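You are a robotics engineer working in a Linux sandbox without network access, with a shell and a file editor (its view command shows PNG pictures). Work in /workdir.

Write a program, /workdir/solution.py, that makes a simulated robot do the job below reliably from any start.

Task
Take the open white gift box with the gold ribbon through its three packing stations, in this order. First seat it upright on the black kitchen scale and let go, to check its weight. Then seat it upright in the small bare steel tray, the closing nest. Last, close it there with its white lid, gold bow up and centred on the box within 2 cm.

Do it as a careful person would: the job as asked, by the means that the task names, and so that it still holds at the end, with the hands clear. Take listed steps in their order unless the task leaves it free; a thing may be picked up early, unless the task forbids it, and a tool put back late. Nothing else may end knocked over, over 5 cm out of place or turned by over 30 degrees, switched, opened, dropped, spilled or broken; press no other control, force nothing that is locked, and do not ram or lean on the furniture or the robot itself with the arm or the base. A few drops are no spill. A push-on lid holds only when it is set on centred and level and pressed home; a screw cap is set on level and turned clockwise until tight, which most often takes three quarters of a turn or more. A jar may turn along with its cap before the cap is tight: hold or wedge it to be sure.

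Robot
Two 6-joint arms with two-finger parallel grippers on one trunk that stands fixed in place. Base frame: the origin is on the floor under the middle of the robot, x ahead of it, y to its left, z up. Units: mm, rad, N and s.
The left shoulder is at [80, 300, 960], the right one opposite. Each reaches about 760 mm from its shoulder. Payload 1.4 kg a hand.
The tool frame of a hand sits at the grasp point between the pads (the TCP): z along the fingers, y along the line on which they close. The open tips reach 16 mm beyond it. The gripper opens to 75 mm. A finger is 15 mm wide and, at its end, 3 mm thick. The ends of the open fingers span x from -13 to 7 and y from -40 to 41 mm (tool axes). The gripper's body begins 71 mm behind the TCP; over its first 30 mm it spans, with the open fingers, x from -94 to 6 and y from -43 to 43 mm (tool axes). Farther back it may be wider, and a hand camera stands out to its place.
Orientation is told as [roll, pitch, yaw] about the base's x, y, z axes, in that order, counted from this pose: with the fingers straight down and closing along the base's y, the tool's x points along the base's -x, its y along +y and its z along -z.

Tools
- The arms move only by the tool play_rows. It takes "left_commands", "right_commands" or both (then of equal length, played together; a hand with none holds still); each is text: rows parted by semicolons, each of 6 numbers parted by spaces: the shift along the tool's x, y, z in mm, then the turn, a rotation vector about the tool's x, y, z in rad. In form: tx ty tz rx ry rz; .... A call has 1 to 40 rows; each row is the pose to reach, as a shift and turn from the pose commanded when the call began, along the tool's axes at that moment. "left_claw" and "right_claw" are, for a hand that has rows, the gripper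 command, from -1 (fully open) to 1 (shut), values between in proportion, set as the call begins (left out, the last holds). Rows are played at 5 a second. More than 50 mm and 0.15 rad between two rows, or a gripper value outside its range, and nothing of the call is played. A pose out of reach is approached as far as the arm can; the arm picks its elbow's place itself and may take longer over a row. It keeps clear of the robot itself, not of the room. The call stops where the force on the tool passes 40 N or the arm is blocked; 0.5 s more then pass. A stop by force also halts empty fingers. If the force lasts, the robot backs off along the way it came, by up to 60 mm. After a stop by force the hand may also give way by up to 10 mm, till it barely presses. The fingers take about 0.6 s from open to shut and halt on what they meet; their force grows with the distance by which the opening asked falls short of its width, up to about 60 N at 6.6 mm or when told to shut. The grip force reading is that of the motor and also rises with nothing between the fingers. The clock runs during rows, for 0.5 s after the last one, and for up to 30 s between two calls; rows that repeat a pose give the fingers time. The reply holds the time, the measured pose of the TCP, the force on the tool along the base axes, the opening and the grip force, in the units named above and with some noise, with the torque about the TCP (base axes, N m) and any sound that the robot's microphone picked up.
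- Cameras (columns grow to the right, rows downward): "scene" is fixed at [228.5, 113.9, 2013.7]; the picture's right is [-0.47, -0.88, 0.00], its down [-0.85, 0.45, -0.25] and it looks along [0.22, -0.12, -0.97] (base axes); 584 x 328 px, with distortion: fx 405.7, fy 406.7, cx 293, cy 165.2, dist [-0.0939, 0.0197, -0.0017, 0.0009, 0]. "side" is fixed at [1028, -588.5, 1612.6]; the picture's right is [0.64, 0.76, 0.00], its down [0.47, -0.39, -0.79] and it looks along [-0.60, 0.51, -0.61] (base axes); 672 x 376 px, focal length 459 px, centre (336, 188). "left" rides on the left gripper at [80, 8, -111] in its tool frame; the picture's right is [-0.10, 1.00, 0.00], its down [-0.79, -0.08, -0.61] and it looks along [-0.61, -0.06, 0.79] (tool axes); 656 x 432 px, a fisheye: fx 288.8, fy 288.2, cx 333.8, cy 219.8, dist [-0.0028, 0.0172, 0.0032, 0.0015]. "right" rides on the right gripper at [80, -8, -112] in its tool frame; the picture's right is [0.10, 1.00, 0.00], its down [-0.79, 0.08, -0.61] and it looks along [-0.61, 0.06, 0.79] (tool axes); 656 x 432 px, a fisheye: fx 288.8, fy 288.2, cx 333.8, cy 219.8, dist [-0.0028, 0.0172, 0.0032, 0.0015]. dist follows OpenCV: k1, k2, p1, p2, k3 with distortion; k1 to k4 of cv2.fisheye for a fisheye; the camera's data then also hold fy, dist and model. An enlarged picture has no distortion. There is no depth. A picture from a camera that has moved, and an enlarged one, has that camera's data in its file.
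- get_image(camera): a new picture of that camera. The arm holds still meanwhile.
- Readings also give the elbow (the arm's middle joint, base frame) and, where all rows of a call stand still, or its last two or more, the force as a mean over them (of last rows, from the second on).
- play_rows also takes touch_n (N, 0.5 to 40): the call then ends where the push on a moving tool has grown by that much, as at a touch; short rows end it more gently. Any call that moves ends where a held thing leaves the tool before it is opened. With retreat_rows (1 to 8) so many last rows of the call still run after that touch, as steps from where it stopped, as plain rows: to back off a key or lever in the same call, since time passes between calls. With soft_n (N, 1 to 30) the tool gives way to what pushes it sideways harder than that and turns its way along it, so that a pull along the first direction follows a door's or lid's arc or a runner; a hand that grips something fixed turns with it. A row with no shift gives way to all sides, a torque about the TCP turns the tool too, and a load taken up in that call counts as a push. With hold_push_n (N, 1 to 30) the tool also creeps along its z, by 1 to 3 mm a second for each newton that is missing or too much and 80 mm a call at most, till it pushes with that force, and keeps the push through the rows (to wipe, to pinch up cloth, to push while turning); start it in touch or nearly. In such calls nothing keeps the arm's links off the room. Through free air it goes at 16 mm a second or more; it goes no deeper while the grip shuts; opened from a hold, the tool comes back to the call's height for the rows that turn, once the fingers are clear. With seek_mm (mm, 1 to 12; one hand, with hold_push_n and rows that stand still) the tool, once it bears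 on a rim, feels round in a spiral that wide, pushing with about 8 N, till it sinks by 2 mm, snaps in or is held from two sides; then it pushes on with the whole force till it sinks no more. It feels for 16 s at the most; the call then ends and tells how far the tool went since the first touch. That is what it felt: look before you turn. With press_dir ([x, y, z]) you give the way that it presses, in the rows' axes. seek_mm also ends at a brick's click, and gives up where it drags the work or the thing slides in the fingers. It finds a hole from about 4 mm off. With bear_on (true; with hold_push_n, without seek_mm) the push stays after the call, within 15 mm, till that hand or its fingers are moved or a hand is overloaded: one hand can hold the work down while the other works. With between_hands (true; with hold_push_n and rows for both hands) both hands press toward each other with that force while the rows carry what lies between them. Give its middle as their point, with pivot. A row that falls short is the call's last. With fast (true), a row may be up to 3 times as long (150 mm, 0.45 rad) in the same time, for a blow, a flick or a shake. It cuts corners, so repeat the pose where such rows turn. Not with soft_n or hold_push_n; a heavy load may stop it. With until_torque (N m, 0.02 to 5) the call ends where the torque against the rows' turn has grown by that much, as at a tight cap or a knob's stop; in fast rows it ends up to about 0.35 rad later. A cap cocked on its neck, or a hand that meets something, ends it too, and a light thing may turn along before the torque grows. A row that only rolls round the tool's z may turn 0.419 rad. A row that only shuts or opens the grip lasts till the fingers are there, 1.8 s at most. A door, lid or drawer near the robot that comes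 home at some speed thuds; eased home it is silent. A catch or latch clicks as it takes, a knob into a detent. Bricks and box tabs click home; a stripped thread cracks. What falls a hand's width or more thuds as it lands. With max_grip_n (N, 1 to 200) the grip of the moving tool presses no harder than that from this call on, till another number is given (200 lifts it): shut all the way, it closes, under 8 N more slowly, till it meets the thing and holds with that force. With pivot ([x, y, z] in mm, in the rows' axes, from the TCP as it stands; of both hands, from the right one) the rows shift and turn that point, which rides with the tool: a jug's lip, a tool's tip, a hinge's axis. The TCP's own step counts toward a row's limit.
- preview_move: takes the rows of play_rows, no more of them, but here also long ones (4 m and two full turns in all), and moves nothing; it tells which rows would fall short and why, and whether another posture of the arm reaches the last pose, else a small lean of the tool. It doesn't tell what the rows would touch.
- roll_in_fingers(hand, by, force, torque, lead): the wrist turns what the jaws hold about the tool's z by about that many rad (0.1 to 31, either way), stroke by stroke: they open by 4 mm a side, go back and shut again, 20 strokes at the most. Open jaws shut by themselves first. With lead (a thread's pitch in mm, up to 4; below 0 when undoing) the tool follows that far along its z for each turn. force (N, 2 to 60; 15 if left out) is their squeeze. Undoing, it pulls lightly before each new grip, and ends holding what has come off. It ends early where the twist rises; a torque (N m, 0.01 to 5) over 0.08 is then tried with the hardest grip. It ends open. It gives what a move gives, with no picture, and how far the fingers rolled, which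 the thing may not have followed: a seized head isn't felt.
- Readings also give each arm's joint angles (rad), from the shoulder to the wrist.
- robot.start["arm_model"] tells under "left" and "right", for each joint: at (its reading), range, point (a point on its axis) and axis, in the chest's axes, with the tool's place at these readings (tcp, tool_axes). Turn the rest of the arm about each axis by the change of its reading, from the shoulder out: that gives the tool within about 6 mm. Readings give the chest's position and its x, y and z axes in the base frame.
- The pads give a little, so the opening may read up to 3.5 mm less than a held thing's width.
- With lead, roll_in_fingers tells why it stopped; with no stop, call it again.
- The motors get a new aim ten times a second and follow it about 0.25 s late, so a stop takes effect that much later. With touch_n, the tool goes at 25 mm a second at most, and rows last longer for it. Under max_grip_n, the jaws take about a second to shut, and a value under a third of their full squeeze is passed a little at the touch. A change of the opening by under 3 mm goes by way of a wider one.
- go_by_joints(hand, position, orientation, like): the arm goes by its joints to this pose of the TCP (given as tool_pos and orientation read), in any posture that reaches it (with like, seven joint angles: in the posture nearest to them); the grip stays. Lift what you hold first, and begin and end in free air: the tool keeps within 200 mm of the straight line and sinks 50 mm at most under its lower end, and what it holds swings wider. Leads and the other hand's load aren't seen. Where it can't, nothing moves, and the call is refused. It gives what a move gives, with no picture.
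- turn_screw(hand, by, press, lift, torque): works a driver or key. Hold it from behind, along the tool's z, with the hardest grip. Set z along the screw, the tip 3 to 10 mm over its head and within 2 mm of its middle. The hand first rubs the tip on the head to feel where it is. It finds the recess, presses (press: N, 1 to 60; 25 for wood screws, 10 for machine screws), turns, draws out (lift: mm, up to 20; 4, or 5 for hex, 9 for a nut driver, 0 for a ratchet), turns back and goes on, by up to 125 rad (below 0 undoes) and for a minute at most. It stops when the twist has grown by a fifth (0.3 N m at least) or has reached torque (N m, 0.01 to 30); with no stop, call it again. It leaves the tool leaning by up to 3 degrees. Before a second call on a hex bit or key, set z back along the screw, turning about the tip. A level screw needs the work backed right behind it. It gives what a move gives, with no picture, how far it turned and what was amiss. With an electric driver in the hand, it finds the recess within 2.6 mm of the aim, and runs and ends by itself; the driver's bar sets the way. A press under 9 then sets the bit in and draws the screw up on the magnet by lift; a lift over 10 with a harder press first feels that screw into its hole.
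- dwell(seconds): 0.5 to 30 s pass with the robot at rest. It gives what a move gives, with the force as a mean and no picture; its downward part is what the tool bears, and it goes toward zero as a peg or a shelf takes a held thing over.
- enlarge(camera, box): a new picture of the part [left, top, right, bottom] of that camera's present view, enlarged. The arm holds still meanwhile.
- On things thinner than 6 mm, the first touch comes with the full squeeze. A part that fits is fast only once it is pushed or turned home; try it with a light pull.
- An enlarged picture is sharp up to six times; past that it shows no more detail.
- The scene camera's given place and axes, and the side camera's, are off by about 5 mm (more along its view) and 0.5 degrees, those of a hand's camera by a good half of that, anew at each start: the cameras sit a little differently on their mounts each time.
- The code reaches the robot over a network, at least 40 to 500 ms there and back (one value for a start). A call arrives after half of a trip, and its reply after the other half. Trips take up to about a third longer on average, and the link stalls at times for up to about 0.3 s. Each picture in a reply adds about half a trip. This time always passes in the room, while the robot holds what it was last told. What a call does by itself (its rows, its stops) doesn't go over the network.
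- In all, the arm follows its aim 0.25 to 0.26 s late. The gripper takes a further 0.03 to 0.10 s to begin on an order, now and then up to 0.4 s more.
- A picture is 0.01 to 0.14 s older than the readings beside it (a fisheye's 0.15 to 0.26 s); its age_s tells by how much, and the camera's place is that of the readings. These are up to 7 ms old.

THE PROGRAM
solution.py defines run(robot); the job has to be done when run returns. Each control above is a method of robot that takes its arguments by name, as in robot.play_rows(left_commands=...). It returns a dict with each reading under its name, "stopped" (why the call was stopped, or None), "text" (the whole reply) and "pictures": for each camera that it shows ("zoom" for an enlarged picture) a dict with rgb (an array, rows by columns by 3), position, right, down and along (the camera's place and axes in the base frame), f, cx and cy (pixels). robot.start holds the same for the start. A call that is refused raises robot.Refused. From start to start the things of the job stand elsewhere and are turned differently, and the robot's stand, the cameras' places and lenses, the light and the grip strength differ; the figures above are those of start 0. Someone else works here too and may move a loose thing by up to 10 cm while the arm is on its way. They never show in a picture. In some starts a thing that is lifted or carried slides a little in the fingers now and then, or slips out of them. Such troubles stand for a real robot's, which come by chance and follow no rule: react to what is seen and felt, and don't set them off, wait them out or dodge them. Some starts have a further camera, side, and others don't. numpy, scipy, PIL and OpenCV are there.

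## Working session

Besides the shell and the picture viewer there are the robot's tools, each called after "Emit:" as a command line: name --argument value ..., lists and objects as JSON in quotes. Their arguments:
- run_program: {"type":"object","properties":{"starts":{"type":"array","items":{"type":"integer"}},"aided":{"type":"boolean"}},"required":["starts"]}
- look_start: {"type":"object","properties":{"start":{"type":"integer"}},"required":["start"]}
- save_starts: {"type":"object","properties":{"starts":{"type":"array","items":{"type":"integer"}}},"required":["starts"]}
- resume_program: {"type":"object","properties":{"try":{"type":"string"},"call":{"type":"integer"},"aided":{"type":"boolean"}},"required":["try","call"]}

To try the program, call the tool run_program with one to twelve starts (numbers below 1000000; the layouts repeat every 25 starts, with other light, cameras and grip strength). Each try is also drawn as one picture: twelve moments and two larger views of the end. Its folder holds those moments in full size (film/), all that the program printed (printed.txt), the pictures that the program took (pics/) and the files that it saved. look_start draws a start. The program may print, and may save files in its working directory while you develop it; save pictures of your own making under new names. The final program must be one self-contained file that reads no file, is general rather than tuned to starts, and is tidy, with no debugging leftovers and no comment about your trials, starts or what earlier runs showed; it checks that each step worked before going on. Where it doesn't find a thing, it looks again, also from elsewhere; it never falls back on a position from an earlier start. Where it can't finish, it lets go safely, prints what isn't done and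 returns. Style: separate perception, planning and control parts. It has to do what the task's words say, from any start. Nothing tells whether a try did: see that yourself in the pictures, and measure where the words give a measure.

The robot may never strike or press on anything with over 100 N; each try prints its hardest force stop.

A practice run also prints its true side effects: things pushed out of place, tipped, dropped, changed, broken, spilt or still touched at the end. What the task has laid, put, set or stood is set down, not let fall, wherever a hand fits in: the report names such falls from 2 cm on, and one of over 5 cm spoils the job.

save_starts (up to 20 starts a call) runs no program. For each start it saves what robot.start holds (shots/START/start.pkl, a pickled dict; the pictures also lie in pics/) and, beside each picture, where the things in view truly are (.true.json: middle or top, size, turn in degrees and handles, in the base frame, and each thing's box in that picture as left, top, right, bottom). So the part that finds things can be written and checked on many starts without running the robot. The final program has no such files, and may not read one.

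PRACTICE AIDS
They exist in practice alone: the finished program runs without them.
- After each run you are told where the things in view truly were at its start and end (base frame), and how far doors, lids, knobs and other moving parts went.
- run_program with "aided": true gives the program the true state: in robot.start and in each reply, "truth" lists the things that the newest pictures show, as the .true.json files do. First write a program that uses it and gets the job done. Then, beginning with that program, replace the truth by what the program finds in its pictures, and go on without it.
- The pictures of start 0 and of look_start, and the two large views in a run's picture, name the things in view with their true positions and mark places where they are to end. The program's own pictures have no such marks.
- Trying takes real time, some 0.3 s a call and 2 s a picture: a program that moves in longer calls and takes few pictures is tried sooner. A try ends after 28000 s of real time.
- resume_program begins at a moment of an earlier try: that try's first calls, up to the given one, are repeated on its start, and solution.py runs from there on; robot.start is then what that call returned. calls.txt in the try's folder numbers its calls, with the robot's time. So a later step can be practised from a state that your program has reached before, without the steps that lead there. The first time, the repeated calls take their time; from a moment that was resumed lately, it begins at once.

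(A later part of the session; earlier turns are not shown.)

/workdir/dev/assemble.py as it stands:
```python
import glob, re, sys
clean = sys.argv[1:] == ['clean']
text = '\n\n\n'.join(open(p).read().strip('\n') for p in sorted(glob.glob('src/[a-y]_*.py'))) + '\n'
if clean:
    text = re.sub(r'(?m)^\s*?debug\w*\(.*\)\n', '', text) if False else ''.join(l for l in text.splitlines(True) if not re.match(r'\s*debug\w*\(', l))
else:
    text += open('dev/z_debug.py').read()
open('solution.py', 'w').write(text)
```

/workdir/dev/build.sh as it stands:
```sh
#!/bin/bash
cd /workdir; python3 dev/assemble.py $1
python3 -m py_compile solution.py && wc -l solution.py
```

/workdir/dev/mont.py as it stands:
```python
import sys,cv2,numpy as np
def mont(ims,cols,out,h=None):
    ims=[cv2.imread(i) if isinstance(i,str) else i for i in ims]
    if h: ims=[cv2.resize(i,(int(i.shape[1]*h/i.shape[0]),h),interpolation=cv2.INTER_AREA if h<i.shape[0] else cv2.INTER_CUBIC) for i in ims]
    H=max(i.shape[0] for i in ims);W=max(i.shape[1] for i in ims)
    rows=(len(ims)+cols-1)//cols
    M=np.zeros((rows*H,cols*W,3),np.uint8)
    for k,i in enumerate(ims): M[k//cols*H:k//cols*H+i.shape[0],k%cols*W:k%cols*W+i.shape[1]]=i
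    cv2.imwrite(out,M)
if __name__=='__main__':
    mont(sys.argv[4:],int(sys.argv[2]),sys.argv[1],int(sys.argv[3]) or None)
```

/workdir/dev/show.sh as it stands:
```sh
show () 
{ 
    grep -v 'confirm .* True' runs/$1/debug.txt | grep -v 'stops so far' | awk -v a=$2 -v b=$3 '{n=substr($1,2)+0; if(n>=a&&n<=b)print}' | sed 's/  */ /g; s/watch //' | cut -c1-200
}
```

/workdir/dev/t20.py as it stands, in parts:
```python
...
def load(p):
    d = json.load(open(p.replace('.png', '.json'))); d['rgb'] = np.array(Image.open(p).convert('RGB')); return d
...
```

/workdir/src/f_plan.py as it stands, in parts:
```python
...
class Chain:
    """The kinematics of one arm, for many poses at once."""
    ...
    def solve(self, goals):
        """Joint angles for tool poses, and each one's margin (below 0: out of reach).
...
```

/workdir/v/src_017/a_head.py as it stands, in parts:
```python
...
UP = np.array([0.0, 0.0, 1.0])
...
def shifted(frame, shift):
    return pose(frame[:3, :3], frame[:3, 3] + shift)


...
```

Emit:
run_program --starts '[200,201,202,203,204,205,206,208,209,210,211,212]'

```text
start 200: the program ran to its end; ended at 186 s after 145 calls; force stops 0; side effects: none; picture: runs/021_start200/film.png
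truly, at the start (base frame, mm): gift box middle [603.0, 342.0, 958.0], turned 44.0 degrees; kitchen scale pan top [528.0, 150.0, 928.0], turned -90.0 degrees; drip tray top [497.0, -140.0, 912.0], turned -176.0 degrees; box lid middle [489.0, -341.0, 936.0], turned -155.0 degrees; kitchen scale tare button middle [424.0, 95.0, 929.0], slid to -0.0 (shut 0.0, open 2.0); kitchen scale middle [510.0, 150.0, 919.0], turned -90.0 degrees; label drawer middle [537.0, 180.0, 829.0], slid to 0.0 (shut 0.0, open 300.0); tool drawer middle [537.0, -580.0, 829.0], slid to 0.0 (shut 0.0, open 300.0); drip tray middle [497.0, -137.0, 915.0], turned -176.0 degrees
truly, at the end (base frame, mm): gift box middle [501.0, -137.0, 962.0], turned -86.0 degrees; kitchen scale pan top [528.0, 150.0, 928.0], turned -90.0 degrees; drip tray top [497.0, -140.0, 912.0], turned -176.0 degrees; box lid middle [501.0, -137.0, 1011.0], turned -175.0 degrees; kitchen scale middle [510.0, 150.0, 919.0], turned -90.0 degrees; drip tray middle [497.0, -137.0, 915.0], turned -176.0 degrees; tool drawer middle [537.0, -580.0, 829.0], slid to 0.0 (shut 0.0, open 300.0)
truly, parts that move: kitchen scale tare button slides from 0 (shut) to 2 (open) mm: -0 at the start, -0 to -0 on the way, -0 at the end; label drawer slides from 0 (shut) to 300 (open) mm: 0 at the start, 0 to 0 on the way, 0 at the end; tool drawer slides from 0 (shut) to 300 (open) mm: 0 at the start, 0 to 0 on the way, 0 at the end; dial turns from 0 (shut) to 355 (open) degrees: 0 at the start, 0 to 0 on the way, 0 at the end; thermometer key slides from 0 (shut) to 2 (open) mm: -0 at the start, -0 to -0 on the way, -0 at the end

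start 201: the program ran to its end; ended at 217 s after 140 calls; force stops 0; side effects: none; picture: runs/021_start201/film.png
truly, at the start (base frame, mm): gift box middle [502.0, 472.0, 958.0], turned 153.0 degrees; kitchen scale pan top [578.0, 200.0, 928.0], turned -90.0 degrees; drip tray top [526.0, -43.0, 912.0], turned 122.0 degrees; box lid middle [504.0, -304.0, 936.0], turned 174.0 degrees; drip tray middle [529.0, -41.0, 915.0], turned 122.0 degrees; tool drawer middle [587.0, -530.0, 829.0], slid to 0.0 (shut 0.0, open 300.0)
truly, at the end (base frame, mm): gift box middle [531.0, -42.0, 962.0], turned 32.0 degrees; kitchen scale pan top [578.0, 200.0, 928.0], turned -90.0 degrees; drip tray top [527.0, -43.0, 912.0], turned 122.0 degrees; box lid middle [532.0, -41.0, 1011.0], turned -148.0 degrees; kitchen scale tare button middle [474.0, 145.0, 929.0], slid to -0.0 (shut 0.0, open 2.0); kitchen scale middle [560.0, 200.0, 919.0], turned -90.0 degrees
truly, parts that move: tool drawer slides from 0 (shut) to 300 (open) mm: 0 at the start, 0 to 0 on the way, 0 at the end; kitchen scale tare button slides from 0 (shut) to 2 (open) mm: -0 at the start, -0 to -0 on the way, -0 at the end; label drawer slides from 0 (shut) to 300 (open) mm: 0 at the start, 0 to 0 on the way, 0 at the end; thermometer key slides from 0 (shut) to 2 (open) mm: -0 at the start, -0 to -0 on the way, -0 at the end

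start 202: the program ran to its end; ended at 206 s after 137 calls; force stops 0; side effects: none; picture: runs/021_start202/film.png
truly, at the start (base frame, mm): gift box middle [484.0, 426.0, 958.0], turned -66.0 degrees; kitchen scale pan top [528.0, 200.0, 928.0], turned -90.0 degrees; drip tray top [472.0, -39.0, 912.0], turned -10.0 degrees; box lid middle [428.0, -243.0, 936.0], turned -65.0 degrees; tool drawer middle [537.0, -530.0, 829.0], slid to 0.0 (shut 0.0, open 300.0); kitchen scale tare button middle [424.0, 145.0, 929.0], slid to -0.0 (shut 0.0, open 2.0)
truly, at the end (base frame, mm): gift box middle [476.0, -45.0, 962.0], turned -100.0 degrees; kitchen scale pan top [528.0, 200.0, 928.0], turned -90.0 degrees; drip tray top [472.0, -39.0, 912.0], turned -10.0 degrees; box lid middle [476.0, -46.0, 1011.0], turned -10.0 degrees; kitchen scale tare button middle [424.0, 145.0, 929.0], slid to -0.0 (shut 0.0, open 2.0); kitchen scale middle [510.0, 200.0, 919.0], turned -90.0 degrees; tool drawer middle [537.0, -530.0, 829.0], slid to 0.0 (shut 0.0, open 300.0); label drawer middle [537.0, 230.0, 829.0], slid to 0.0 (shut 0.0, open 300.0)
truly, parts that move: tool drawer slides from 0 (shut) to 300 (open) mm: 0 at the start, 0 to 0 on the way, 0 at the end; kitchen scale tare button slides from 0 (shut) to 2 (open) mm: -0 at the start, -0 to -0 on the way, -0 at the end; label drawer slides from 0 (shut) to 300 (open) mm: 0 at the start, 0 to 0 on the way, 0 at the end; thermometer key slides from 0 (shut) to 2 (open) mm: -0 at the start, -0 to -0 on the way, -0 at the end

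start 203: the program ran to its end; ended at 192 s after 148 calls; force stops 0; side effects: none; picture: runs/021_start203/film.png
truly, at the start (base frame, mm): gift box middle [591.0, 359.0, 958.0], turned 148.0 degrees; kitchen scale pan top [578.0, 150.0, 928.0], turned -90.0 degrees; drip tray top [486.0, -52.0, 912.0], turned 175.0 degrees; box lid middle [493.0, -267.0, 936.0], turned -143.0 degrees; kitchen scale tare button middle [474.0, 95.0, 929.0], slid to -0.0 (shut 0.0, open 2.0); drip tray middle [486.0, -49.0, 915.0], turned 175.0 degrees; kitchen scale middle [560.0, 150.0, 919.0], turned -90.0 degrees; label drawer middle [587.0, 180.0, 829.0], slid to 0.0 (shut 0.0, open 300.0); tool drawer middle [587.0, -580.0, 829.0], slid to 0.0 (shut 0.0, open 300.0)
truly, at the end (base frame, mm): gift box middle [490.0, -48.0, 962.0], turned 85.0 degrees; kitchen scale pan top [578.0, 150.0, 928.0], turned -90.0 degrees; drip tray top [486.0, -52.0, 912.0], turned 175.0 degrees; box lid middle [491.0, -48.0, 1011.0], turned 175.0 degrees; kitchen scale tare button middle [474.0, 95.0, 929.0], slid to -0.0 (shut 0.0, open 2.0)
truly, parts that move: kitchen scale tare button slides from 0 (shut) to 2 (open) mm: -0 at the start, -0 to -0 on the way, -0 at the end; label drawer slides from 0 (shut) to 300 (open) mm: 0 at the start, 0 to 0 on the way, 0 at the end; tool drawer slides from 0 (shut) to 300 (open) mm: 0 at the start, 0 to 0 on the way, 0 at the end; thermometer key slides from 0 (shut) to 2 (open) mm: -0 at the start, -0 to -0 on the way, -0 at the end

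start 204: the program ran to its end; ended at 196 s after 141 calls; force stops 0; side effects: none; picture: runs/021_start204/film.png
truly, at the start (base frame, mm): gift box middle [559.0, 289.0, 958.0], turned -155.0 degrees; kitchen scale pan top [528.0, 100.0, 928.0], turned -90.0 degrees; drip tray top [433.0, -116.0, 912.0], turned 104.0 degrees; box lid middle [466.0, -407.0, 936.0], turned 58.0 degrees; kitchen scale tare button middle [424.0, 45.0, 929.0], slid to -0.0 (shut 0.0, open 2.0); kitchen scale middle [510.0, 100.0, 919.0], turned -90.0 degrees; label drawer middle [537.0, 130.0, 829.0], slid to 0.0 (shut 0.0, open 300.0); tool drawer middle [537.0, -630.0, 829.0], slid to 0.0 (shut 0.0, open 300.0); drip tray middle [436.0, -115.0, 915.0], turned 104.0 degrees; probe thermometer middle [650.0, 610.0, 917.0], turned -90.0 degrees
truly, at the end (base frame, mm): gift box middle [437.0, -117.0, 962.0], turned 104.0 degrees; kitchen scale pan top [528.0, 100.0, 928.0], turned -90.0 degrees; drip tray top [433.0, -116.0, 912.0], turned 104.0 degrees; box lid middle [438.0, -117.0, 1011.0], turned 14.0 degrees; drip tray middle [436.0, -115.0, 915.0], turned 104.0 degrees; kitchen scale tare button middle [424.0, 45.0, 929.0], slid to -0.0 (shut 0.0, open 2.0); kitchen scale middle [510.0, 100.0, 919.0], turned -90.0 degrees
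truly, parts that move: kitchen scale tare button slides from 0 (shut) to 2 (open) mm: -0 at the start, -0 to -0 on the way, -0 at the end; label drawer slides from 0 (shut) to 300 (open) mm: 0 at the start, 0 to 0 on the way, 0 at the end; tool drawer slides from 0 (shut) to 300 (open) mm: 0 at the start, 0 to 0 on the way, 0 at the end; thermometer key slides from 0 (shut) to 2 (open) mm: -0 at the start, -0 to -0 on the way, -0 at the end; dial turns from 0 (shut) to 355 (open) degrees: 0 at the start, 0 to 0 on the way, 0 at the end

start 205: the program ran to its end; ended at 198 s after 163 calls; force stops 0; side effects: none; picture: runs/021_start205/film.png
truly, at the start (base frame, mm): gift box middle [484.0, 390.0, 958.0], turned -123.0 degrees; kitchen scale pan top [528.0, 200.0, 928.0], turned -90.0 degrees; drip tray top [451.0, -36.0, 912.0], turned -4.0 degrees; box lid middle [523.0, -252.0, 936.0], turned 173.0 degrees; kitchen scale tare button middle [424.0, 145.0, 929.0], slid to -0.0 (shut 0.0, open 2.0); kitchen scale middle [510.0, 200.0, 919.0], turned -90.0 degrees; label drawer middle [537.0, 230.0, 829.0], slid to 0.0 (shut 0.0, open 300.0); tool drawer middle [537.0, -530.0, 829.0], slid to 0.0 (shut 0.0, open 300.0); drip tray middle [451.0, -39.0, 915.0], turned -4.0 degrees; thermometer key middle [650.0, 612.0, 924.0], slid to -0.0 (shut 0.0, open 2.0); probe thermometer middle [650.0, 710.0, 917.0], turned -90.0 degrees
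truly, at the end (base frame, mm): gift box middle [454.0, -38.0, 962.0], turned -94.0 degrees; kitchen scale pan top [528.0, 200.0, 928.0], turned -90.0 degrees; drip tray top [451.0, -36.0, 912.0], turned -4.0 degrees; box lid middle [455.0, -37.0, 1011.0], turned 176.0 degrees; kitchen scale tare button middle [424.0, 145.0, 929.0], slid to -0.0 (shut 0.0, open 2.0); kitchen scale middle [510.0, 200.0, 919.0], turned -90.0 degrees; tool drawer middle [537.0, -530.0, 829.0], slid to 0.0 (shut 0.0, open 300.0); label drawer middle [537.0, 230.0, 829.0], slid to 0.0 (shut 0.0, open 300.0)
truly, parts that move: kitchen scale tare button slides from 0 (shut) to 2 (open) mm: -0 at the start, -0 to -0 on the way, -0 at the end; label drawer slides from 0 (shut) to 300 (open) mm: 0 at the start, 0 to 0 on the way, 0 at the end; tool drawer slides from 0 (shut) to 300 (open) mm: 0 at the start, 0 to 0 on the way, 0 at the end; thermometer key slides from 0 (shut) to 2 (open) mm: -0 at the start, -0 to -0 on the way, -0 at the end
Trouble: the left hand does not see the box where it was.

start 206: the program ran to its end; ended at 180 s after 151 calls; force stops 0; side effects: none; picture: runs/021_start206/film.png
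truly, at the start (base frame, mm): gift box middle [536.0, 299.0, 958.0], turned 106.0 degrees; kitchen scale pan top [578.0, 100.0, 928.0], turned -90.0 degrees; drip tray top [536.0, -94.0, 912.0], turned -7.0 degrees; box lid middle [526.0, -286.0, 936.0], turned 101.0 degrees; drip tray middle [536.0, -97.0, 915.0], turned -7.0 degrees; kitchen scale tare button middle [474.0, 45.0, 929.0], slid to -0.0 (shut 0.0, open 2.0); kitchen scale middle [560.0, 100.0, 919.0], turned -90.0 degrees; label drawer middle [587.0, 130.0, 829.0], slid to 0.0 (shut 0.0, open 300.0); tool drawer middle [587.0, -630.0, 829.0], slid to 0.0 (shut 0.0, open 300.0); thermometer key middle [700.0, 512.0, 924.0], slid to -0.0 (shut 0.0, open 2.0)
truly, at the end (base frame, mm): gift box middle [540.0, -98.0, 962.0], turned 84.0 degrees; kitchen scale pan top [578.0, 100.0, 928.0], turned -90.0 degrees; drip tray top [536.0, -94.0, 912.0], turned -7.0 degrees; box lid middle [540.0, -99.0, 1011.0], turned 173.0 degrees
truly, parts that move: kitchen scale tare button slides from 0 (shut) to 2 (open) mm: -0 at the start, -0 to -0 on the way, -0 at the end; label drawer slides from 0 (shut) to 300 (open) mm: 0 at the start, 0 to 0 on the way, 0 at the end; tool drawer slides from 0 (shut) to 300 (open) mm: 0 at the start, 0 to 0 on the way, 0 at the end; thermometer key slides from 0 (shut) to 2 (open) mm: -0 at the start, -0 to -0 on the way, -0 at the end

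start 208: the program ran to its end; ended at 223 s after 143 calls; force stops 0; side effects: none; picture: runs/021_start208/film.png
truly, at the start (base frame, mm): gift box middle [642.0, 316.0, 958.0], turned 33.0 degrees; kitchen scale pan top [578.0, 100.0, 928.0], turned -90.0 degrees; drip tray top [533.0, -88.0, 912.0], turned -12.0 degrees; box lid middle [487.0, -399.0, 936.0], turned 19.0 degrees; drip tray middle [532.0, -91.0, 915.0], turned -12.0 degrees; kitchen scale tare button middle [474.0, 45.0, 929.0], slid to -0.0 (shut 0.0, open 2.0); kitchen scale middle [560.0, 100.0, 919.0], turned -90.0 degrees; label drawer middle [587.0, 130.0, 829.0], slid to 0.0 (shut 0.0, open 300.0)
truly, at the end (base frame, mm): gift box middle [537.0, -92.0, 962.0], turned -12.0 degrees; kitchen scale pan top [578.0, 100.0, 928.0], turned -90.0 degrees; drip tray top [533.0, -88.0, 912.0], turned -12.0 degrees; box lid middle [537.0, -93.0, 1011.0], turned -12.0 degrees
truly, parts that move: kitchen scale tare button slides from 0 (shut) to 2 (open) mm: -0 at the start, -0 to -0 on the way, -0 at the end; label drawer slides from 0 (shut) to 300 (open) mm: 0 at the start, 0 to 0 on the way, 0 at the end; thermometer key slides from 0 (shut) to 2 (open) mm: -0 at the start, -0 to -0 on the way, -0 at the end; dial turns from 0 (shut) to 355 (open) degrees: 0 at the start, 0 to 0 on the way, 0 at the end; tool drawer slides from 0 (shut) to 300 (open) mm: 0 at the start, 0 to 0 on the way, 0 at the end

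start 209: the program ran to its end; ended at 185 s after 151 calls; force stops 0; side effects: none; picture: runs/021_start209/film.png
truly, at the start (base frame, mm): gift box middle [649.0, 352.0, 958.0], turned -35.0 degrees; kitchen scale pan top [628.0, 150.0, 928.0], turned -90.0 degrees; drip tray top [573.0, -38.0, 912.0], turned -11.0 degrees; box lid middle [521.0, -249.0, 936.0], turned 114.0 degrees; kitchen scale tare button middle [524.0, 95.0, 929.0], slid to -0.0 (shut 0.0, open 2.0); kitchen scale middle [610.0, 150.0, 919.0], turned -90.0 degrees; label drawer middle [637.0, 180.0, 829.0], slid to 0.0 (shut 0.0, open 300.0); drip tray middle [572.0, -41.0, 915.0], turned -11.0 degrees; tool drawer middle [637.0, -580.0, 829.0], slid to 0.0 (shut 0.0, open 300.0)
truly, at the end (base frame, mm): gift box middle [579.0, -41.0, 962.0], turned -100.0 degrees; kitchen scale pan top [628.0, 150.0, 928.0], turned -90.0 degrees; drip tray top [573.0, -38.0, 912.0], turned -10.0 degrees; box lid middle [580.0, -42.0, 1011.0], turned 170.0 degrees
truly, parts that move: kitchen scale tare button slides from 0 (shut) to 2 (open) mm: -0 at the start, -0 to -0 on the way, -0 at the end; label drawer slides from 0 (shut) to 300 (open) mm: 0 at the start, 0 to 0 on the way, 0 at the end; tool drawer slides from 0 (shut) to 300 (open) mm: 0 at the start, 0 to 0 on the way, 0 at the end; thermometer key slides from 0 (shut) to 2 (open) mm: -0 at the start, -0 to -0 on the way, -0 at the end

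start 210: the program ran to its end; ended at 186 s after 151 calls; force stops 0; side effects: none; picture: runs/021_start210/film.png
truly, at the start (base frame, mm): gift box middle [550.0, 389.0, 958.0], turned 174.0 degrees; kitchen scale pan top [578.0, 100.0, 928.0], turned -90.0 degrees; drip tray top [516.0, -95.0, 912.0], turned 169.0 degrees; box lid middle [527.0, -411.0, 936.0], turned 78.0 degrees; drip tray middle [517.0, -92.0, 915.0], turned 169.0 degrees; kitchen scale tare button middle [474.0, 45.0, 929.0], slid to -0.0 (shut 0.0, open 2.0); wick drawer middle [587.0, 820.0, 829.0], slid to 0.0 (shut 0.0, open 300.0); probe thermometer middle [700.0, 610.0, 917.0], turned -90.0 degrees; thermometer key middle [700.0, 512.0, 924.0], slid to -0.0 (shut 0.0, open 2.0); tool drawer middle [587.0, -630.0, 829.0], slid to 0.0 (shut 0.0, open 300.0)
truly, at the end (base frame, mm): gift box middle [519.0, -91.0, 962.0], turned 169.0 degrees; kitchen scale pan top [578.0, 100.0, 928.0], turned -90.0 degrees; drip tray top [516.0, -95.0, 912.0], turned 169.0 degrees; box lid middle [520.0, -92.0, 1011.0], turned 169.0 degrees
truly, parts that move: kitchen scale tare button slides from 0 (shut) to 2 (open) mm: -0 at the start, -0 to -0 on the way, -0 at the end; wick drawer slides from 0 (shut) to 300 (open) mm: 0 at the start, 0 to 0 on the way, 0 at the end; thermometer key slides from 0 (shut) to 2 (open) mm: -0 at the start, -0 to -0 on the way, -0 at the end; tool drawer slides from 0 (shut) to 300 (open) mm: 0 at the start, 0 to 0 on the way, 0 at the end; label drawer slides from 0 (shut) to 300 (open) mm: 0 at the start, 0 to 0 on the way, 0 at the end

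start 211: the program ran to its end; ended at 442 s after 424 calls; force stops 0; side effects: none; picture: runs/021_start211/film.png
truly, at the start (base frame, mm): gift box middle [565.0, 399.0, 958.0], turned -23.0 degrees; kitchen scale pan top [628.0, 150.0, 928.0], turned -90.0 degrees; drip tray top [587.0, -68.0, 912.0], turned -177.0 degrees; box lid middle [604.0, -253.0, 936.0], turned -52.0 degrees; kitchen scale tare button middle [524.0, 95.0, 929.0], slid to -0.0 (shut 0.0, open 2.0); kitchen scale middle [610.0, 150.0, 919.0], turned -90.0 degrees; label drawer middle [637.0, 180.0, 829.0], slid to 0.0 (shut 0.0, open 300.0); drip tray middle [587.0, -65.0, 915.0], turned -177.0 degrees; tool drawer middle [637.0, -580.0, 829.0], slid to 0.0 (shut 0.0, open 300.0)
truly, at the end (base frame, mm): gift box middle [590.0, -64.0, 962.0], turned -87.0 degrees; kitchen scale pan top [628.0, 154.0, 928.0], turned -90.0 degrees; drip tray top [587.0, -68.0, 912.0], turned -177.0 degrees; box lid middle [590.0, -63.0, 1011.0], turned 3.0 degrees
truly, parts that move: kitchen scale tare button slides from 0 (shut) to 2 (open) mm: -0 at the start, -0 to -0 on the way, -0 at the end; label drawer slides from 0 (shut) to 300 (open) mm: 0 at the start, 0 to 0 on the way, 0 at the end; tool drawer slides from 0 (shut) to 300 (open) mm: 0 at the start, 0 to 0 on the way, 0 at the end; thermometer key slides from 0 (shut) to 2 (open) mm: -0 at the start, -0 to -0 on the way, -0 at the end
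Trouble: the box does not go down onto the tray.
Trouble: the box has been moved.
Trouble: the box does not go down onto the tray.

start 212: the program ran to its end; ended at 256 s after 142 calls; force stops 0; side effects: none; picture: runs/021_start212/film.png
truly, at the start (base frame, mm): gift box middle [617.0, 340.0, 958.0], turned -120.0 degrees; kitchen scale pan top [578.0, 150.0, 928.0], turned -90.0 degrees; drip tray top [553.0, -35.0, 912.0], turned -179.0 degrees; box lid middle [460.0, -230.0, 936.0], turned -154.0 degrees; kitchen scale tare button middle [474.0, 95.0, 929.0], slid to -0.0 (shut 0.0, open 2.0); kitchen scale middle [560.0, 150.0, 919.0], turned -90.0 degrees; label drawer middle [587.0, 180.0, 829.0], slid to 0.0 (shut 0.0, open 300.0); tool drawer middle [587.0, -580.0, 829.0], slid to 0.0 (shut 0.0, open 300.0); drip tray middle [553.0, -32.0, 915.0], turned -179.0 degrees
truly, at the end (base frame, mm): gift box middle [559.0, -32.0, 962.0], turned -88.0 degrees; kitchen scale pan top [578.0, 150.0, 928.0], turned -90.0 degrees; drip tray top [553.0, -35.0, 912.0], turned -179.0 degrees; box lid middle [560.0, -31.0, 1011.0], turned -177.0 degrees; kitchen scale tare button middle [474.0, 95.0, 929.0], slid to -0.0 (shut 0.0, open 2.0)
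truly, parts that move: kitchen scale tare button slides from 0 (shut) to 2 (open) mm: -0 at the start, -0 to -0 on the way, -0 at the end; label drawer slides from 0 (shut) to 300 (open) mm: 0 at the start, 0 to 0 on the way, 0 at the end; tool drawer slides from 0 (shut) to 300 (open) mm: 0 at the start, 0 to 0 on the way, 0 at the end; thermometer key slides from 0 (shut) to 2 (open) mm: -0 at the start, -0 to -0 on the way, -0 at the end
```

View /workdir/runs/020_start107/pics/000_scene.png

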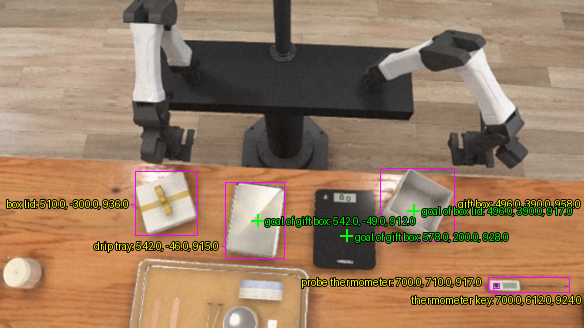

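View /workdir/runs/020_start107/pics/000_side.png

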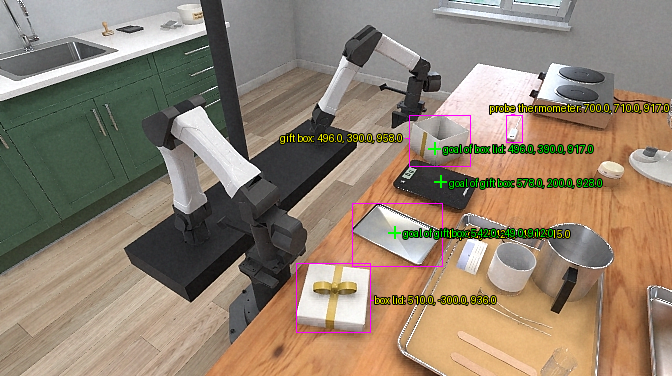

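Emit:
save_starts --starts '[7,32,57,82,107,132]'

```text
start 7: the simulator could not run this start; take another
start 32: the simulator could not run this start; take another
shots/57: start.pkl, pics/000_scene.true.json, pics/000_right.true.json, pics/000_left.true.json, pics/000_side.true.json
shots/82: start.pkl, pics/000_scene.true.json, pics/000_right.true.json, pics/000_left.true.json, pics/000_side.true.json
shots/107: start.pkl, pics/000_scene.true.json, pics/000_right.true.json, pics/000_left.true.json, pics/000_side.true.json
shots/132: start.pkl, pics/000_scene.true.json, pics/000_right.true.json, pics/000_left.true.json, pics/000_side.true.json
```

```bash
cd /workdir; python3 - <<'EOF'
import pickle, glob
import numpy as np
rows = []
for f in glob.glob('shots/*/start.pkl'):
    s = pickle.load(open(f, 'rb')); rows.append((int(f.split('/')[1]), s['left_tool_pos'], s['right_tool_pos']))
print([(n, np.rint(l).tolist(), np.rint(r).tolist()) for n, l, r in sorted(rows) if min(l[2], r[2]) < 1000])
EOF
cd runs/021_start211; ls pics/*.png | xargs -n1 basename | sed 's/.png//; s/_zoom/z/' | tr '\n' ' ' | cut -c1-1100
```

```text
[(1, [250.0, 596.0, 893.0], [308.0, -299.0, 885.0]), (3, [306.0, 298.0, 884.0], [300.0, -244.0, 884.0]), (6, [306.0, 300.0, 885.0], [307.0, -302.0, 885.0]), (8, [306.0, 302.0, 885.0], [301.0, -245.0, 885.0]), (9, [308.0, 302.0, 884.0], [306.0, -299.0, 884.0]), (10, [296.0, 565.0, 887.0], [306.0, -299.0, 884.0]), (11, [302.0, 298.0, 885.0], [307.0, -299.0, 884.0]), (12, [306.0, 300.0, 884.0], [294.0, -378.0, 886.0]), (13, [306.0, 299.0, 885.0], [308.0, -302.0, 885.0]), (14, [394.0, 297.0, 891.0], [304.0, -298.0, 884.0]), (15, [237.0, 462.0, 1034.0], [292.0, -377.0, 885.0]), (17, [307.0, 300.0, 886.0], [306.0, -300.0, 884.0]), (21, [307.0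, 301.0, 884.0], [306.0, -299.0, 884.0]), (22, [309.0, 553.0, 888.0], [307.0, -300.0, 884.0]), (24, [248.0, 598.0, 887.0], [306.0, -302.0, 884.0]), (25, [293.0, 378.0, 885.0], [292.0, -378.0, 885.0]), (26, [250.0, 596.0, 893.0], [308.0, -299.0, 885.0]), (28, [306.0, 299.0, 884.0], [299.0, -245.0, 884.0]), (31, [306.0, 300.0, 885.0], [307.0, -303.0, 884.0]), (33, [307.0, 298.0, 885.0], [301.0, -244.0, 885.0]), (34, [306.0, 300.0, 885.0], [306.0, -299.0, 884.0]), (35, [297.0, 565.0, 887.0], [306.0, -302.0, 884.0]), (36, [305.0, 300.0, 889.0], [307.0, -299.0, 884.0]), (37, [306.0, 298.0, 884.0], [295.0, -378.0, 885.0]), (38, [306.0, 302.0, 886.0], [308.0, -300.0, 885.0]), (39, [394.0, 300.0, 890.0], [303.0, -302.0, 884.0]), (57, [268.0, 585.0, 887.0], [304.0, -300.0, 884.0]), (82, [271.0, 588.0, 893.0], [304.0, -301.0, 884.0]), (107, [267.0, 584.0, 887.0], [304.0, -302.0, 884.0]), (132, [270.0, 584.0, 887.0], [304.0, -299.0, 884.0])]
000_left 000_right 000_scene 000_side 006_scene 007z 008_scene 009z 010_scene 011z 012_scene 013z 014z 015z 016z 017z 021_right 023_left 026_left 027z 029_left 030z 036z 037z 041z 042z 044z 045z 048z 049z 051z 052z 054z 055z 063z 064z 066z 067z 068z 069z 074_right 076_left 079_left 080z 082_left 083z 095z 096z 100z 101z 103z 104z 107z 108z 110z 111z 113z 114z 117z 118z 120z 121z 123z 124z 127z 128z 130z 131z 134z 135z 138z 139z 141z 142z 144z 145z 147z 149z 151z 152z 154z 155z 157z 158z 161z 162z 164z 165z 167z 168z 171z 172z 175z 176z 178z 179z 181z 182z 183z 184z 186z 187z 190z 191z 193z 194z 212z 213z 214z 215z 219_right 221_left 223_left 224z 230z 231z 232z 233z 237_right 239_left 241_left 242z 244_left 245z 252z 253z 256z 257z 259z 260z 263z 264z 266z 267z 269z 270z 272z 273z 275z 276z 278z 279z 281z 282z 286z 287z 289z 290z 292z 293z 295z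 296z 298z 299z 302z 303z 306z 307z 309z 310z 312z 313z 314z 315z 317z 318z 320z 321z 323z 324z 327z 328z 331z 332z 334z 335z 337z 338z 340z 341z 360z 361z 362z 363z 366_right 368_left 370_left 371z 373_left 374z 383z 384z 387z 388z 390z 391z 3
```

```bash
cd /workdir/runs/021_start211; python3 ../../dev/mont.py ../../v/m.png 6 260 pics/{107,108,110,111,113,114,123,124,134,135,144,145,212,224,230,269,270,272}_zoom.png; python3 -c "
from PIL import Image; i=Image.open('/workdir/v/m.png'); print(i.size); i.thumbnail((2000,2000)); i.save('/workdir/v/m.png')"; sed -n '64,100p' calls.txt | cut -c1-40 | paste - - - -
```

```text
(2784, 780)
64 75.0 s get_image	65 79.1 s play_rows	66 79.1 s get_image	67 81.3 s play_rows
68 81.4 s get_image	69 81.5 s enlarge	70 83.4 s play_rows	71 83.5 s get_image
72 83.7 s enlarge	73 84.5 s play_rows	74 85.3 s play_rows	75 86.2 s play_rows
76 87.0 s play_rows	77 87.8 s play_rows	78 88.6 s play_rows	79 93.0 s play_rows
80 94.4 s play_rows	81 95.4 s play_rows	82 95.5 s enlarge	83 95.5 s enlarge
84 99.8 s play_rows	85 101.2 s play_rows	86 101.3 s enlarge	87 101.4 s enlarge
88 104.8 s play_rows	89 104.9 s enlarge	90 105.0 s enlarge	91 107.1 s play_rows
92 107.2 s enlarge	93 107.3 s enlarge	94 109.5 s play_rows	95 109.5 s enlarge
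96 109.7 s enlarge	97 111.5 s play_rows	98 111.6 s enlarge	99 111.7 s enlarge
100 112.9 s play_rows			
```

View /workdir/v/m.png

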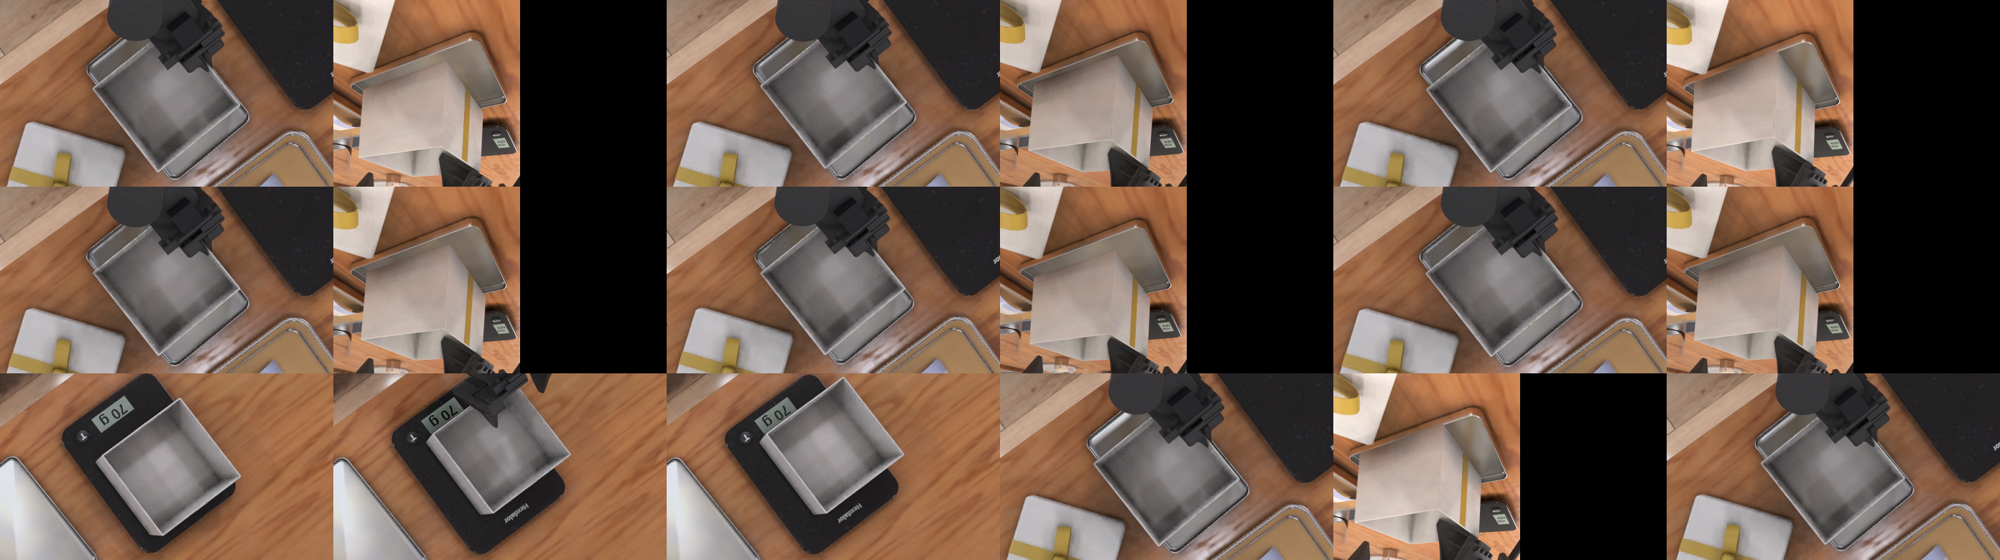

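```bash
cd /workdir; cp solution.py v/solution_021.py; rm -rf v/src_021; cp -r src v/src_021; dev/build.sh
```

```text
1818 solution.py
```

Emit:
run_program --starts '[211,57,82]' --aided true

```text
start 211: the program ran to its end; ended at 220 s after 193 calls; force stops 0; side effects: none; picture: runs/023_start211/film.png
truly, at the start (base frame, mm): gift box middle [565.0, 399.0, 958.0], turned -23.0 degrees; kitchen scale pan top [628.0, 150.0, 928.0], turned -90.0 degrees; drip tray top [587.0, -68.0, 912.0], turned -177.0 degrees; box lid middle [604.0, -253.0, 936.0], turned -52.0 degrees; kitchen scale tare button middle [524.0, 95.0, 929.0], slid to -0.0 (shut 0.0, open 2.0); kitchen scale middle [610.0, 150.0, 919.0], turned -90.0 degrees; label drawer middle [637.0, 180.0, 829.0], slid to 0.0 (shut 0.0, open 300.0); drip tray middle [587.0, -65.0, 915.0], turned -177.0 degrees; tool drawer middle [637.0, -580.0, 829.0], slid to 0.0 (shut 0.0, open 300.0)
truly, at the end (base frame, mm): gift box middle [590.0, -64.0, 962.0], turned -87.0 degrees; kitchen scale pan top [628.0, 150.0, 928.0], turned -90.0 degrees; drip tray top [587.0, -67.0, 912.0], turned -177.0 degrees; box lid middle [591.0, -64.0, 1011.0], turned 3.0 degrees
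truly, parts that move: kitchen scale tare button slides from 0 (shut) to 2 (open) mm: -0 at the start, -0 to -0 on the way, -0 at the end; label drawer slides from 0 (shut) to 300 (open) mm: 0 at the start, 0 to 0 on the way, 0 at the end; tool drawer slides from 0 (shut) to 300 (open) mm: 0 at the start, 0 to 0 on the way, 0 at the end; thermometer key slides from 0 (shut) to 2 (open) mm: -0 at the start, -0 to -0 on the way, -0 at the end

start 57: the program ran to its end; ended at 200 s after 155 calls; force stops 0; side effects: none; picture: runs/023_start57/film.png
truly, at the start (base frame, mm): gift box middle [494.0, 390.0, 958.0], turned 152.0 degrees; kitchen scale pan top [578.0, 200.0, 928.0], turned -90.0 degrees; drip tray top [542.0, -49.0, 912.0], turned 175.0 degrees; box lid middle [510.0, -300.0, 936.0], turned -157.0 degrees; drip tray middle [542.0, -46.0, 915.0], turned 175.0 degrees; tool drawer middle [587.0, -530.0, 829.0], slid to 0.0 (shut 0.0, open 300.0); probe thermometer middle [700.0, 710.0, 917.0], turned -90.0 degrees
truly, at the end (base frame, mm): gift box middle [547.0, -45.0, 962.0], turned 176.0 degrees; kitchen scale pan top [578.0, 200.0, 928.0], turned -90.0 degrees; drip tray top [542.0, -49.0, 912.0], turned 176.0 degrees; box lid middle [548.0, -45.0, 1011.0], turned 175.0 degrees; kitchen scale tare button middle [474.0, 145.0, 929.0], slid to -0.0 (shut 0.0, open 2.0); kitchen scale middle [560.0, 200.0, 919.0], turned -90.0 degrees
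truly, parts that move: tool drawer slides from 0 (shut) to 300 (open) mm: 0 at the start, 0 to 0 on the way, 0 at the end; kitchen scale tare button slides from 0 (shut) to 2 (open) mm: -0 at the start, -0 to -0 on the way, -0 at the end; label drawer slides from 0 (shut) to 300 (open) mm: 0 at the start, 0 to 0 on the way, 0 at the end; thermometer key slides from 0 (shut) to 2 (open) mm: -0 at the start, -0 to -0 on the way, -0 at the end
Trouble: the box has been moved.

start 82: the program ran to its end; ended at 210 s after 147 calls; force stops 0; side effects: none; picture: runs/023_start82/film.png
truly, at the start (base frame, mm): gift box middle [493.0, 389.0, 958.0], turned 153.0 degrees; kitchen scale pan top [578.0, 200.0, 928.0], turned -90.0 degrees; drip tray top [542.0, -49.0, 912.0], turned 175.0 degrees; box lid middle [510.0, -300.0, 936.0], turned -157.0 degrees; drip tray middle [542.0, -46.0, 915.0], turned 175.0 degrees; tool drawer middle [587.0, -530.0, 829.0], slid to 0.0 (shut 0.0, open 300.0); thermometer key middle [700.0, 612.0, 924.0], slid to -0.0 (shut 0.0, open 2.0); probe thermometer middle [700.0, 710.0, 917.0], turned -90.0 degrees
truly, at the end (base frame, mm): gift box middle [546.0, -45.0, 962.0], turned 176.0 degrees; kitchen scale pan top [578.0, 200.0, 928.0], turned -90.0 degrees; drip tray top [542.0, -49.0, 912.0], turned 176.0 degrees; box lid middle [547.0, -44.0, 1011.0], turned 175.0 degrees; kitchen scale tare button middle [474.0, 145.0, 929.0], slid to -0.0 (shut 0.0, open 2.0); kitchen scale middle [560.0, 200.0, 919.0], turned -90.0 degrees
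truly, parts that move: tool drawer slides from 0 (shut) to 300 (open) mm: 0 at the start, 0 to 0 on the way, 0 at the end; thermometer key slides from 0 (shut) to 2 (open) mm: -0 at the start, -0 to -0 on the way, -0 at the end; kitchen scale tare button slides from 0 (shut) to 2 (open) mm: -0 at the start, -0 to -0 on the way, -0 at the end; label drawer slides from 0 (shut) to 300 (open) mm: 0 at the start, 0 to 0 on the way, 0 at the end
```

```bash
cd /workdir; . dev/show.sh; show 023_start211 75 150 | grep -v 'sight\|moved?\|orient' | sed 's/ w 2.*//' | cut -c1-175 | head -24
```

```text
[77] box [622.7 153.9 968.2] y0.1 l[0.3 1.4] off [ 52.4 218.7] h 54.2 [1. 0.95 0.93 0.99]x0 | T ([627.0, 153.0, 1017.0], -90.0, 1, 966.0) | lag [-3.1 0. -7.5]
[81] box [577.4 -61.4 933.2] y3.0 l[-0.9 2.5] off [8.4 2.7] h 19.2 [1. 0.9 0.6 0.96]x0 | T ([580.0, -62.0, 984.0], -87.0, 3, 931.0) | lag [-0.9 2.4 -4.9]
[84] box [582.3 -61.8 928.4] y3.3 l[0.5 0.8] off [3.9 2.1] h 14.4 [1. 0.88 0.5 0.96]x0 | T ([584.0, -64.0, 981.0], -87.0, 1, 932.0) | lag [-1.4 3.1 -2.2]
[87] box [588.2 -65.8 936.8] y3.0 l[-0.4 -0.8] off [2.4 2.7] h 22.8 [1. 0.85 0.62 0.95]x0 | T ([588.0, -67.0, 987.0], -88.0, 1, 937.0) | lag [-1.3 2.2 -1.9]
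[90] box [586. -62.4 923.3] y3.3 l[0.7 0.7] off [1. 1.6] h 9.3 [1. 0.92 0.48 0.98]x0 | T ([590.0, -66.0, 982.0], -87.0, 0, 933.0) | lag [ -3.8 4.6 -13.7]
[93] box [591.9 -67.6 954.1] y3.2 l[-1.1 -1.3] off [5.6 4.5] h 40.1 [0.96 0.94 0.6 0.96]x0 | T ([592.0, -69.0, 1003.0], -87.0, 2, 952.0) | lag [-0.8 2.4 -1.9]
[96] box [584.3 -61. 923.7] y3.5 l[0.8 1. ] off [2. 2.9] h 9.7 [1. 0.89 0.55 0.97]x0 | T ([586.0, -63.0, 973.0], -87.0, 2, 922.0) | lag [ -3.1 4.8 -10. ]
[99] box [582. -61.5 917.5] y3.0 l[0.8 1.4] off [4. 1.3] h 3.5 [1. 0.97 0.55 0.98]x0 | T ([584.0, -64.0, 968.0], -88.0, 2, 917.0) | lag [ -4.4 4.6 -17.9]
[102] box [584.4 -60.8 922. ] y3.2 l[0.6 0.6] off [1.5 1.6] h 8.0 [1. 0.91 0.55 0.97]x0 | T ([586.0, -63.0, 971.0], -87.0, 1, 921.0) | lag [ -3.6 4.7 -16.9]
[105] box [591.7 -67. 920. ] y3.4 l[-0.9 -1.3] off [5.7 5.4] h 6.0 [1. 0.96 0.61 1. ]x0 | T ([592.0, -68.0, 969.0], -87.0, 1, 919.0) | lag [-0.3 1.6 -8.9]
[108] box [588.8 -65.2 925.5] y3.3 l[-0.5 -0.7] off [2.8 3.3] h 11.5 [1. 0.91 0.67 0.98]x0 | T ([589.0, -67.0, 975.0], -87.0, 1, 925.0) | lag [ -2.2 2.8 -16.9]
[111] box [588. -64.6 933.3] y3.0 l[-0.1 -0.4] off [2. 2.7] h 19.3 [1. 0.87 0.74 0.98]x0 | T ([589.0, -66.0, 983.0], -88.0, 0, 934.0) | lag [ -1.6 3.6 -12.5]
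[114] box [586. -60.6 921. ] y3.2 l[0.4 0.1] off [0.2 1.7] h 7.0 [1. 0.88 0.55 0.97]x0 | T ([587.0, -63.0, 970.0], -87.0, 1, 921.0) | lag [ -3.2 3.8 -20. ]
[117] box [586.5 -62.2 931.4] y3.2 l[-0. -0.2] off [0.3 0.4] h 17.4 [1. 0.87 0.48 0.96]x0 | T ([589.0, -65.0, 987.0], -87.0, 1, 938.0) | lag [ -3.5 4.6 -14.2]
[120] box [589.7 -64.8 927.9] y3.3 l[-0.7 -1.1] off [3.8 2.9] h 13.9 [0.97 0.92 0.52 0.96]x0 | T ([590.0, -66.0, 977.0], -87.0, 1, 927.0) | lag [-2.3 3.4 -6.5]
[122] box [589.7 -64.8 927.9] y3.3 l[-0.7 -1.1] off [3.8 2.9] h 13.9 [0.99 0.9 0.52 0.98]x0 | T ([590.0, -66.0, 977.0], -87.0, 1, 927.0) | lag [-2.3 3.4 -6.5]
[125] box [585.3 -61.6 934. ] y3.0 l[-0.1 -0.1] off [0.8 0.7] h 20.0 [1. 0.89 0.55 0.96]x0 | T ([586.0, -63.0, 983.0], -88.0, 0, 934.0) | lag [ -3.5 4.7 -12.8]
[128] box [589.4 -65. 929.9] y3.1 l[-0.7 -1.1] off [3.4 3.1] h 15.9 [0.95 0.88 0.62 0.96]x0 | T ([589.0, -66.0, 979.0], -87.0, 1, 929.0) | lag [-1.4 3.2 -1.7]
[130] box [589.4 -65. 929.8] y3.1 l[-0.7 -1. ] off [3.4 3.1] h 15.8 [0.97 0.92 0.65 0.96]x0 | T ([589.0, -66.0, 979.0], -87.0, 1, 929.0) | lag [-1.4 3.2 -1.7]
[133] box [587.2 -61.9 936.6] y3.5 l[-0.4 -0.6] off [2.1 0.4] h 22.6 [1. 0.9 0.55 0.95]x0 | T ([588.0, -64.0, 986.0], -87.0, 1, 937.0) | lag [ -3.4 4.8 -12.9]
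[136] box [587.6 -62. 933. ] y3.3 l[ 0.2 -0.4] off [1.9 0.2] h 19.0 [1. 0.87 0.55 0.96]x0 | T ([588.0, -64.0, 982.0], -87.0, 0, 934.0) | lag [-1.4 4.2 -6.7]
[139] box [586.6 -62.9 915.1] y3.4 l[ 0.1 -0.1] off [0.9 1. ] h 1.1 [1. 0.97 0.55 0.98]x0 | T ([588.0, -65.0, 964.0], -87.0, 0, 916.0) | lag [-1.9 3.5 -9.2]
[142] box [587.5 -63.9 913.5] y3.3 l[-0.1 -0.4] off [1.3 1.5] h -0.5 [0.98 0.94 0.62 0.97]x0 | T ([588.0, -66.0, 963.0], -87.0, 0, 914.0) | lag [-0.5 2.8 -5.3]
[149] done box [587.2 -63.5 913.3] y3.3 l[ 0.1 -0.3] off [1.2 1. ] h -0.7 [1. 0.95 0.81 0.97]x0 | T ([588.0, -66.0, 962.0], -87.0, 0, 914.0) | lag [ 0.7 0.7 -1.8] w 74.9 g [ 2
```

```bash
cd /workdir; cat > dev/t21.py <<'EOF'
import sys, pickle
sys.path.insert(0, '/workdir/v')
from solution_021 import *
np.set_printoptions(precision=3, suppress=True, linewidth=200)
start = pickle.load(open('shots/11/start.pkl', 'rb'))
chain = Chain(start, 'left')
for n, side, cmd, rd, ang, f in pickle.load(open('runs/023_start211/plays.pkl', 'rb')):
    if side == 'left' and n in (79, 82, 85, 88, 91, 94, 97, 112, 115, 118, 123, 126, 131, 134, 137):
        (q, qh, ql), m = chain.solve([cmd, shifted(cmd, UP * 26), shifted(cmd, -UP * 20)])
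        print(n, 'lagz', round(rd[2, 3] - cmd[2, 3], 1), 'elbow', round(q[2], 2), 'qlag', (ang - q)[:4], 'margins', m[:2].round(2), 'up', (qh - q)[1:4], 'hover-seat', (q - ql)[1:4])
EOF
python3 dev/t21.py
```

```text
79 lagz -4.9 elbow 0.66 qlag [-0.005  0.001  0.006  0.007] margins [ 0.08 -0.06] up [ 0.162 -0.422  0.257] hover-seat [ 0.034 -0.143  0.109]
82 lagz -2.2 elbow 0.69 qlag [-0.005 -0.015  0.031 -0.008] margins [ 0.1  -0.02] up [ 0.122 -0.342  0.22 ] hover-seat [ 0.029 -0.133  0.104]
85 lagz -1.9 elbow 0.74 qlag [-0.003 -0.007  0.014  0.001] margins [0.13 0.01] up [ 0.083 -0.263  0.179] hover-seat [ 0.024 -0.123  0.099]
88 lagz -13.7 elbow 0.76 qlag [-0.005  0.005  0.022  0.015] margins [0.14 0.02] up [ 0.071 -0.239  0.168] hover-seat [ 0.021 -0.118  0.097]
91 lagz -1.9 elbow 0.67 qlag [-0.005  0.     0.     0.011] margins [ 0.09 -0.06] up [ 0.167 -0.433  0.265] hover-seat [ 0.033 -0.14   0.108]
94 lagz -10.0 elbow 0.77 qlag [-0.006  0.007  0.01   0.023] margins [0.15 0.03] up [ 0.064 -0.224  0.16 ] hover-seat [ 0.019 -0.114  0.095]
97 lagz -17.9 elbow 0.81 qlag [-0.005  0.011  0.019  0.023] margins [0.17 0.05] up [ 0.054 -0.204  0.15 ] hover-seat [ 0.016 -0.109  0.093]
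112 lagz -20.0 elbow 0.83 qlag [-0.004  0.014  0.029  0.006] margins [0.19 0.07] up [ 0.049 -0.195  0.146] hover-seat [ 0.015 -0.107  0.091]
115 lagz -14.2 elbow 0.81 qlag [-0.006  0.006  0.021  0.015] margins [0.18 0.05] up [ 0.057 -0.211  0.153] hover-seat [ 0.018 -0.112  0.094]
118 lagz -6.5 elbow 0.87 qlag [-0.003  0.003  0.007  0.014] margins [0.23 0.11] up [ 0.036 -0.169  0.133] hover-seat [ 0.01  -0.097  0.087]
123 lagz -12.8 elbow 0.8 qlag [-0.005  0.005  0.018  0.018] margins [0.17 0.05] up [ 0.059 -0.214  0.155] hover-seat [ 0.018 -0.113  0.094]
126 lagz -1.7 elbow 0.88 qlag [-0.006  0.003 -0.009  0.025] margins [0.23 0.11] up [ 0.034 -0.166  0.132] hover-seat [ 0.009 -0.095  0.086]
131 lagz -12.9 elbow 0.8 qlag [-0.005  0.004  0.022  0.014] margins [0.17 0.05] up [ 0.059 -0.215  0.156] hover-seat [ 0.018 -0.113  0.094]
134 lagz -6.7 elbow 0.81 qlag [-0.005  0.009 -0.008  0.025] margins [0.18 0.06] up [ 0.053 -0.202  0.149] hover-seat [ 0.016 -0.108  0.092]
137 lagz -9.2 elbow 0.9 qlag [-0.002  0.013 -0.001  0.021] margins [0.25 0.13] up [ 0.029 -0.156  0.127] hover-seat [ 0.007 -0.091  0.084]
```

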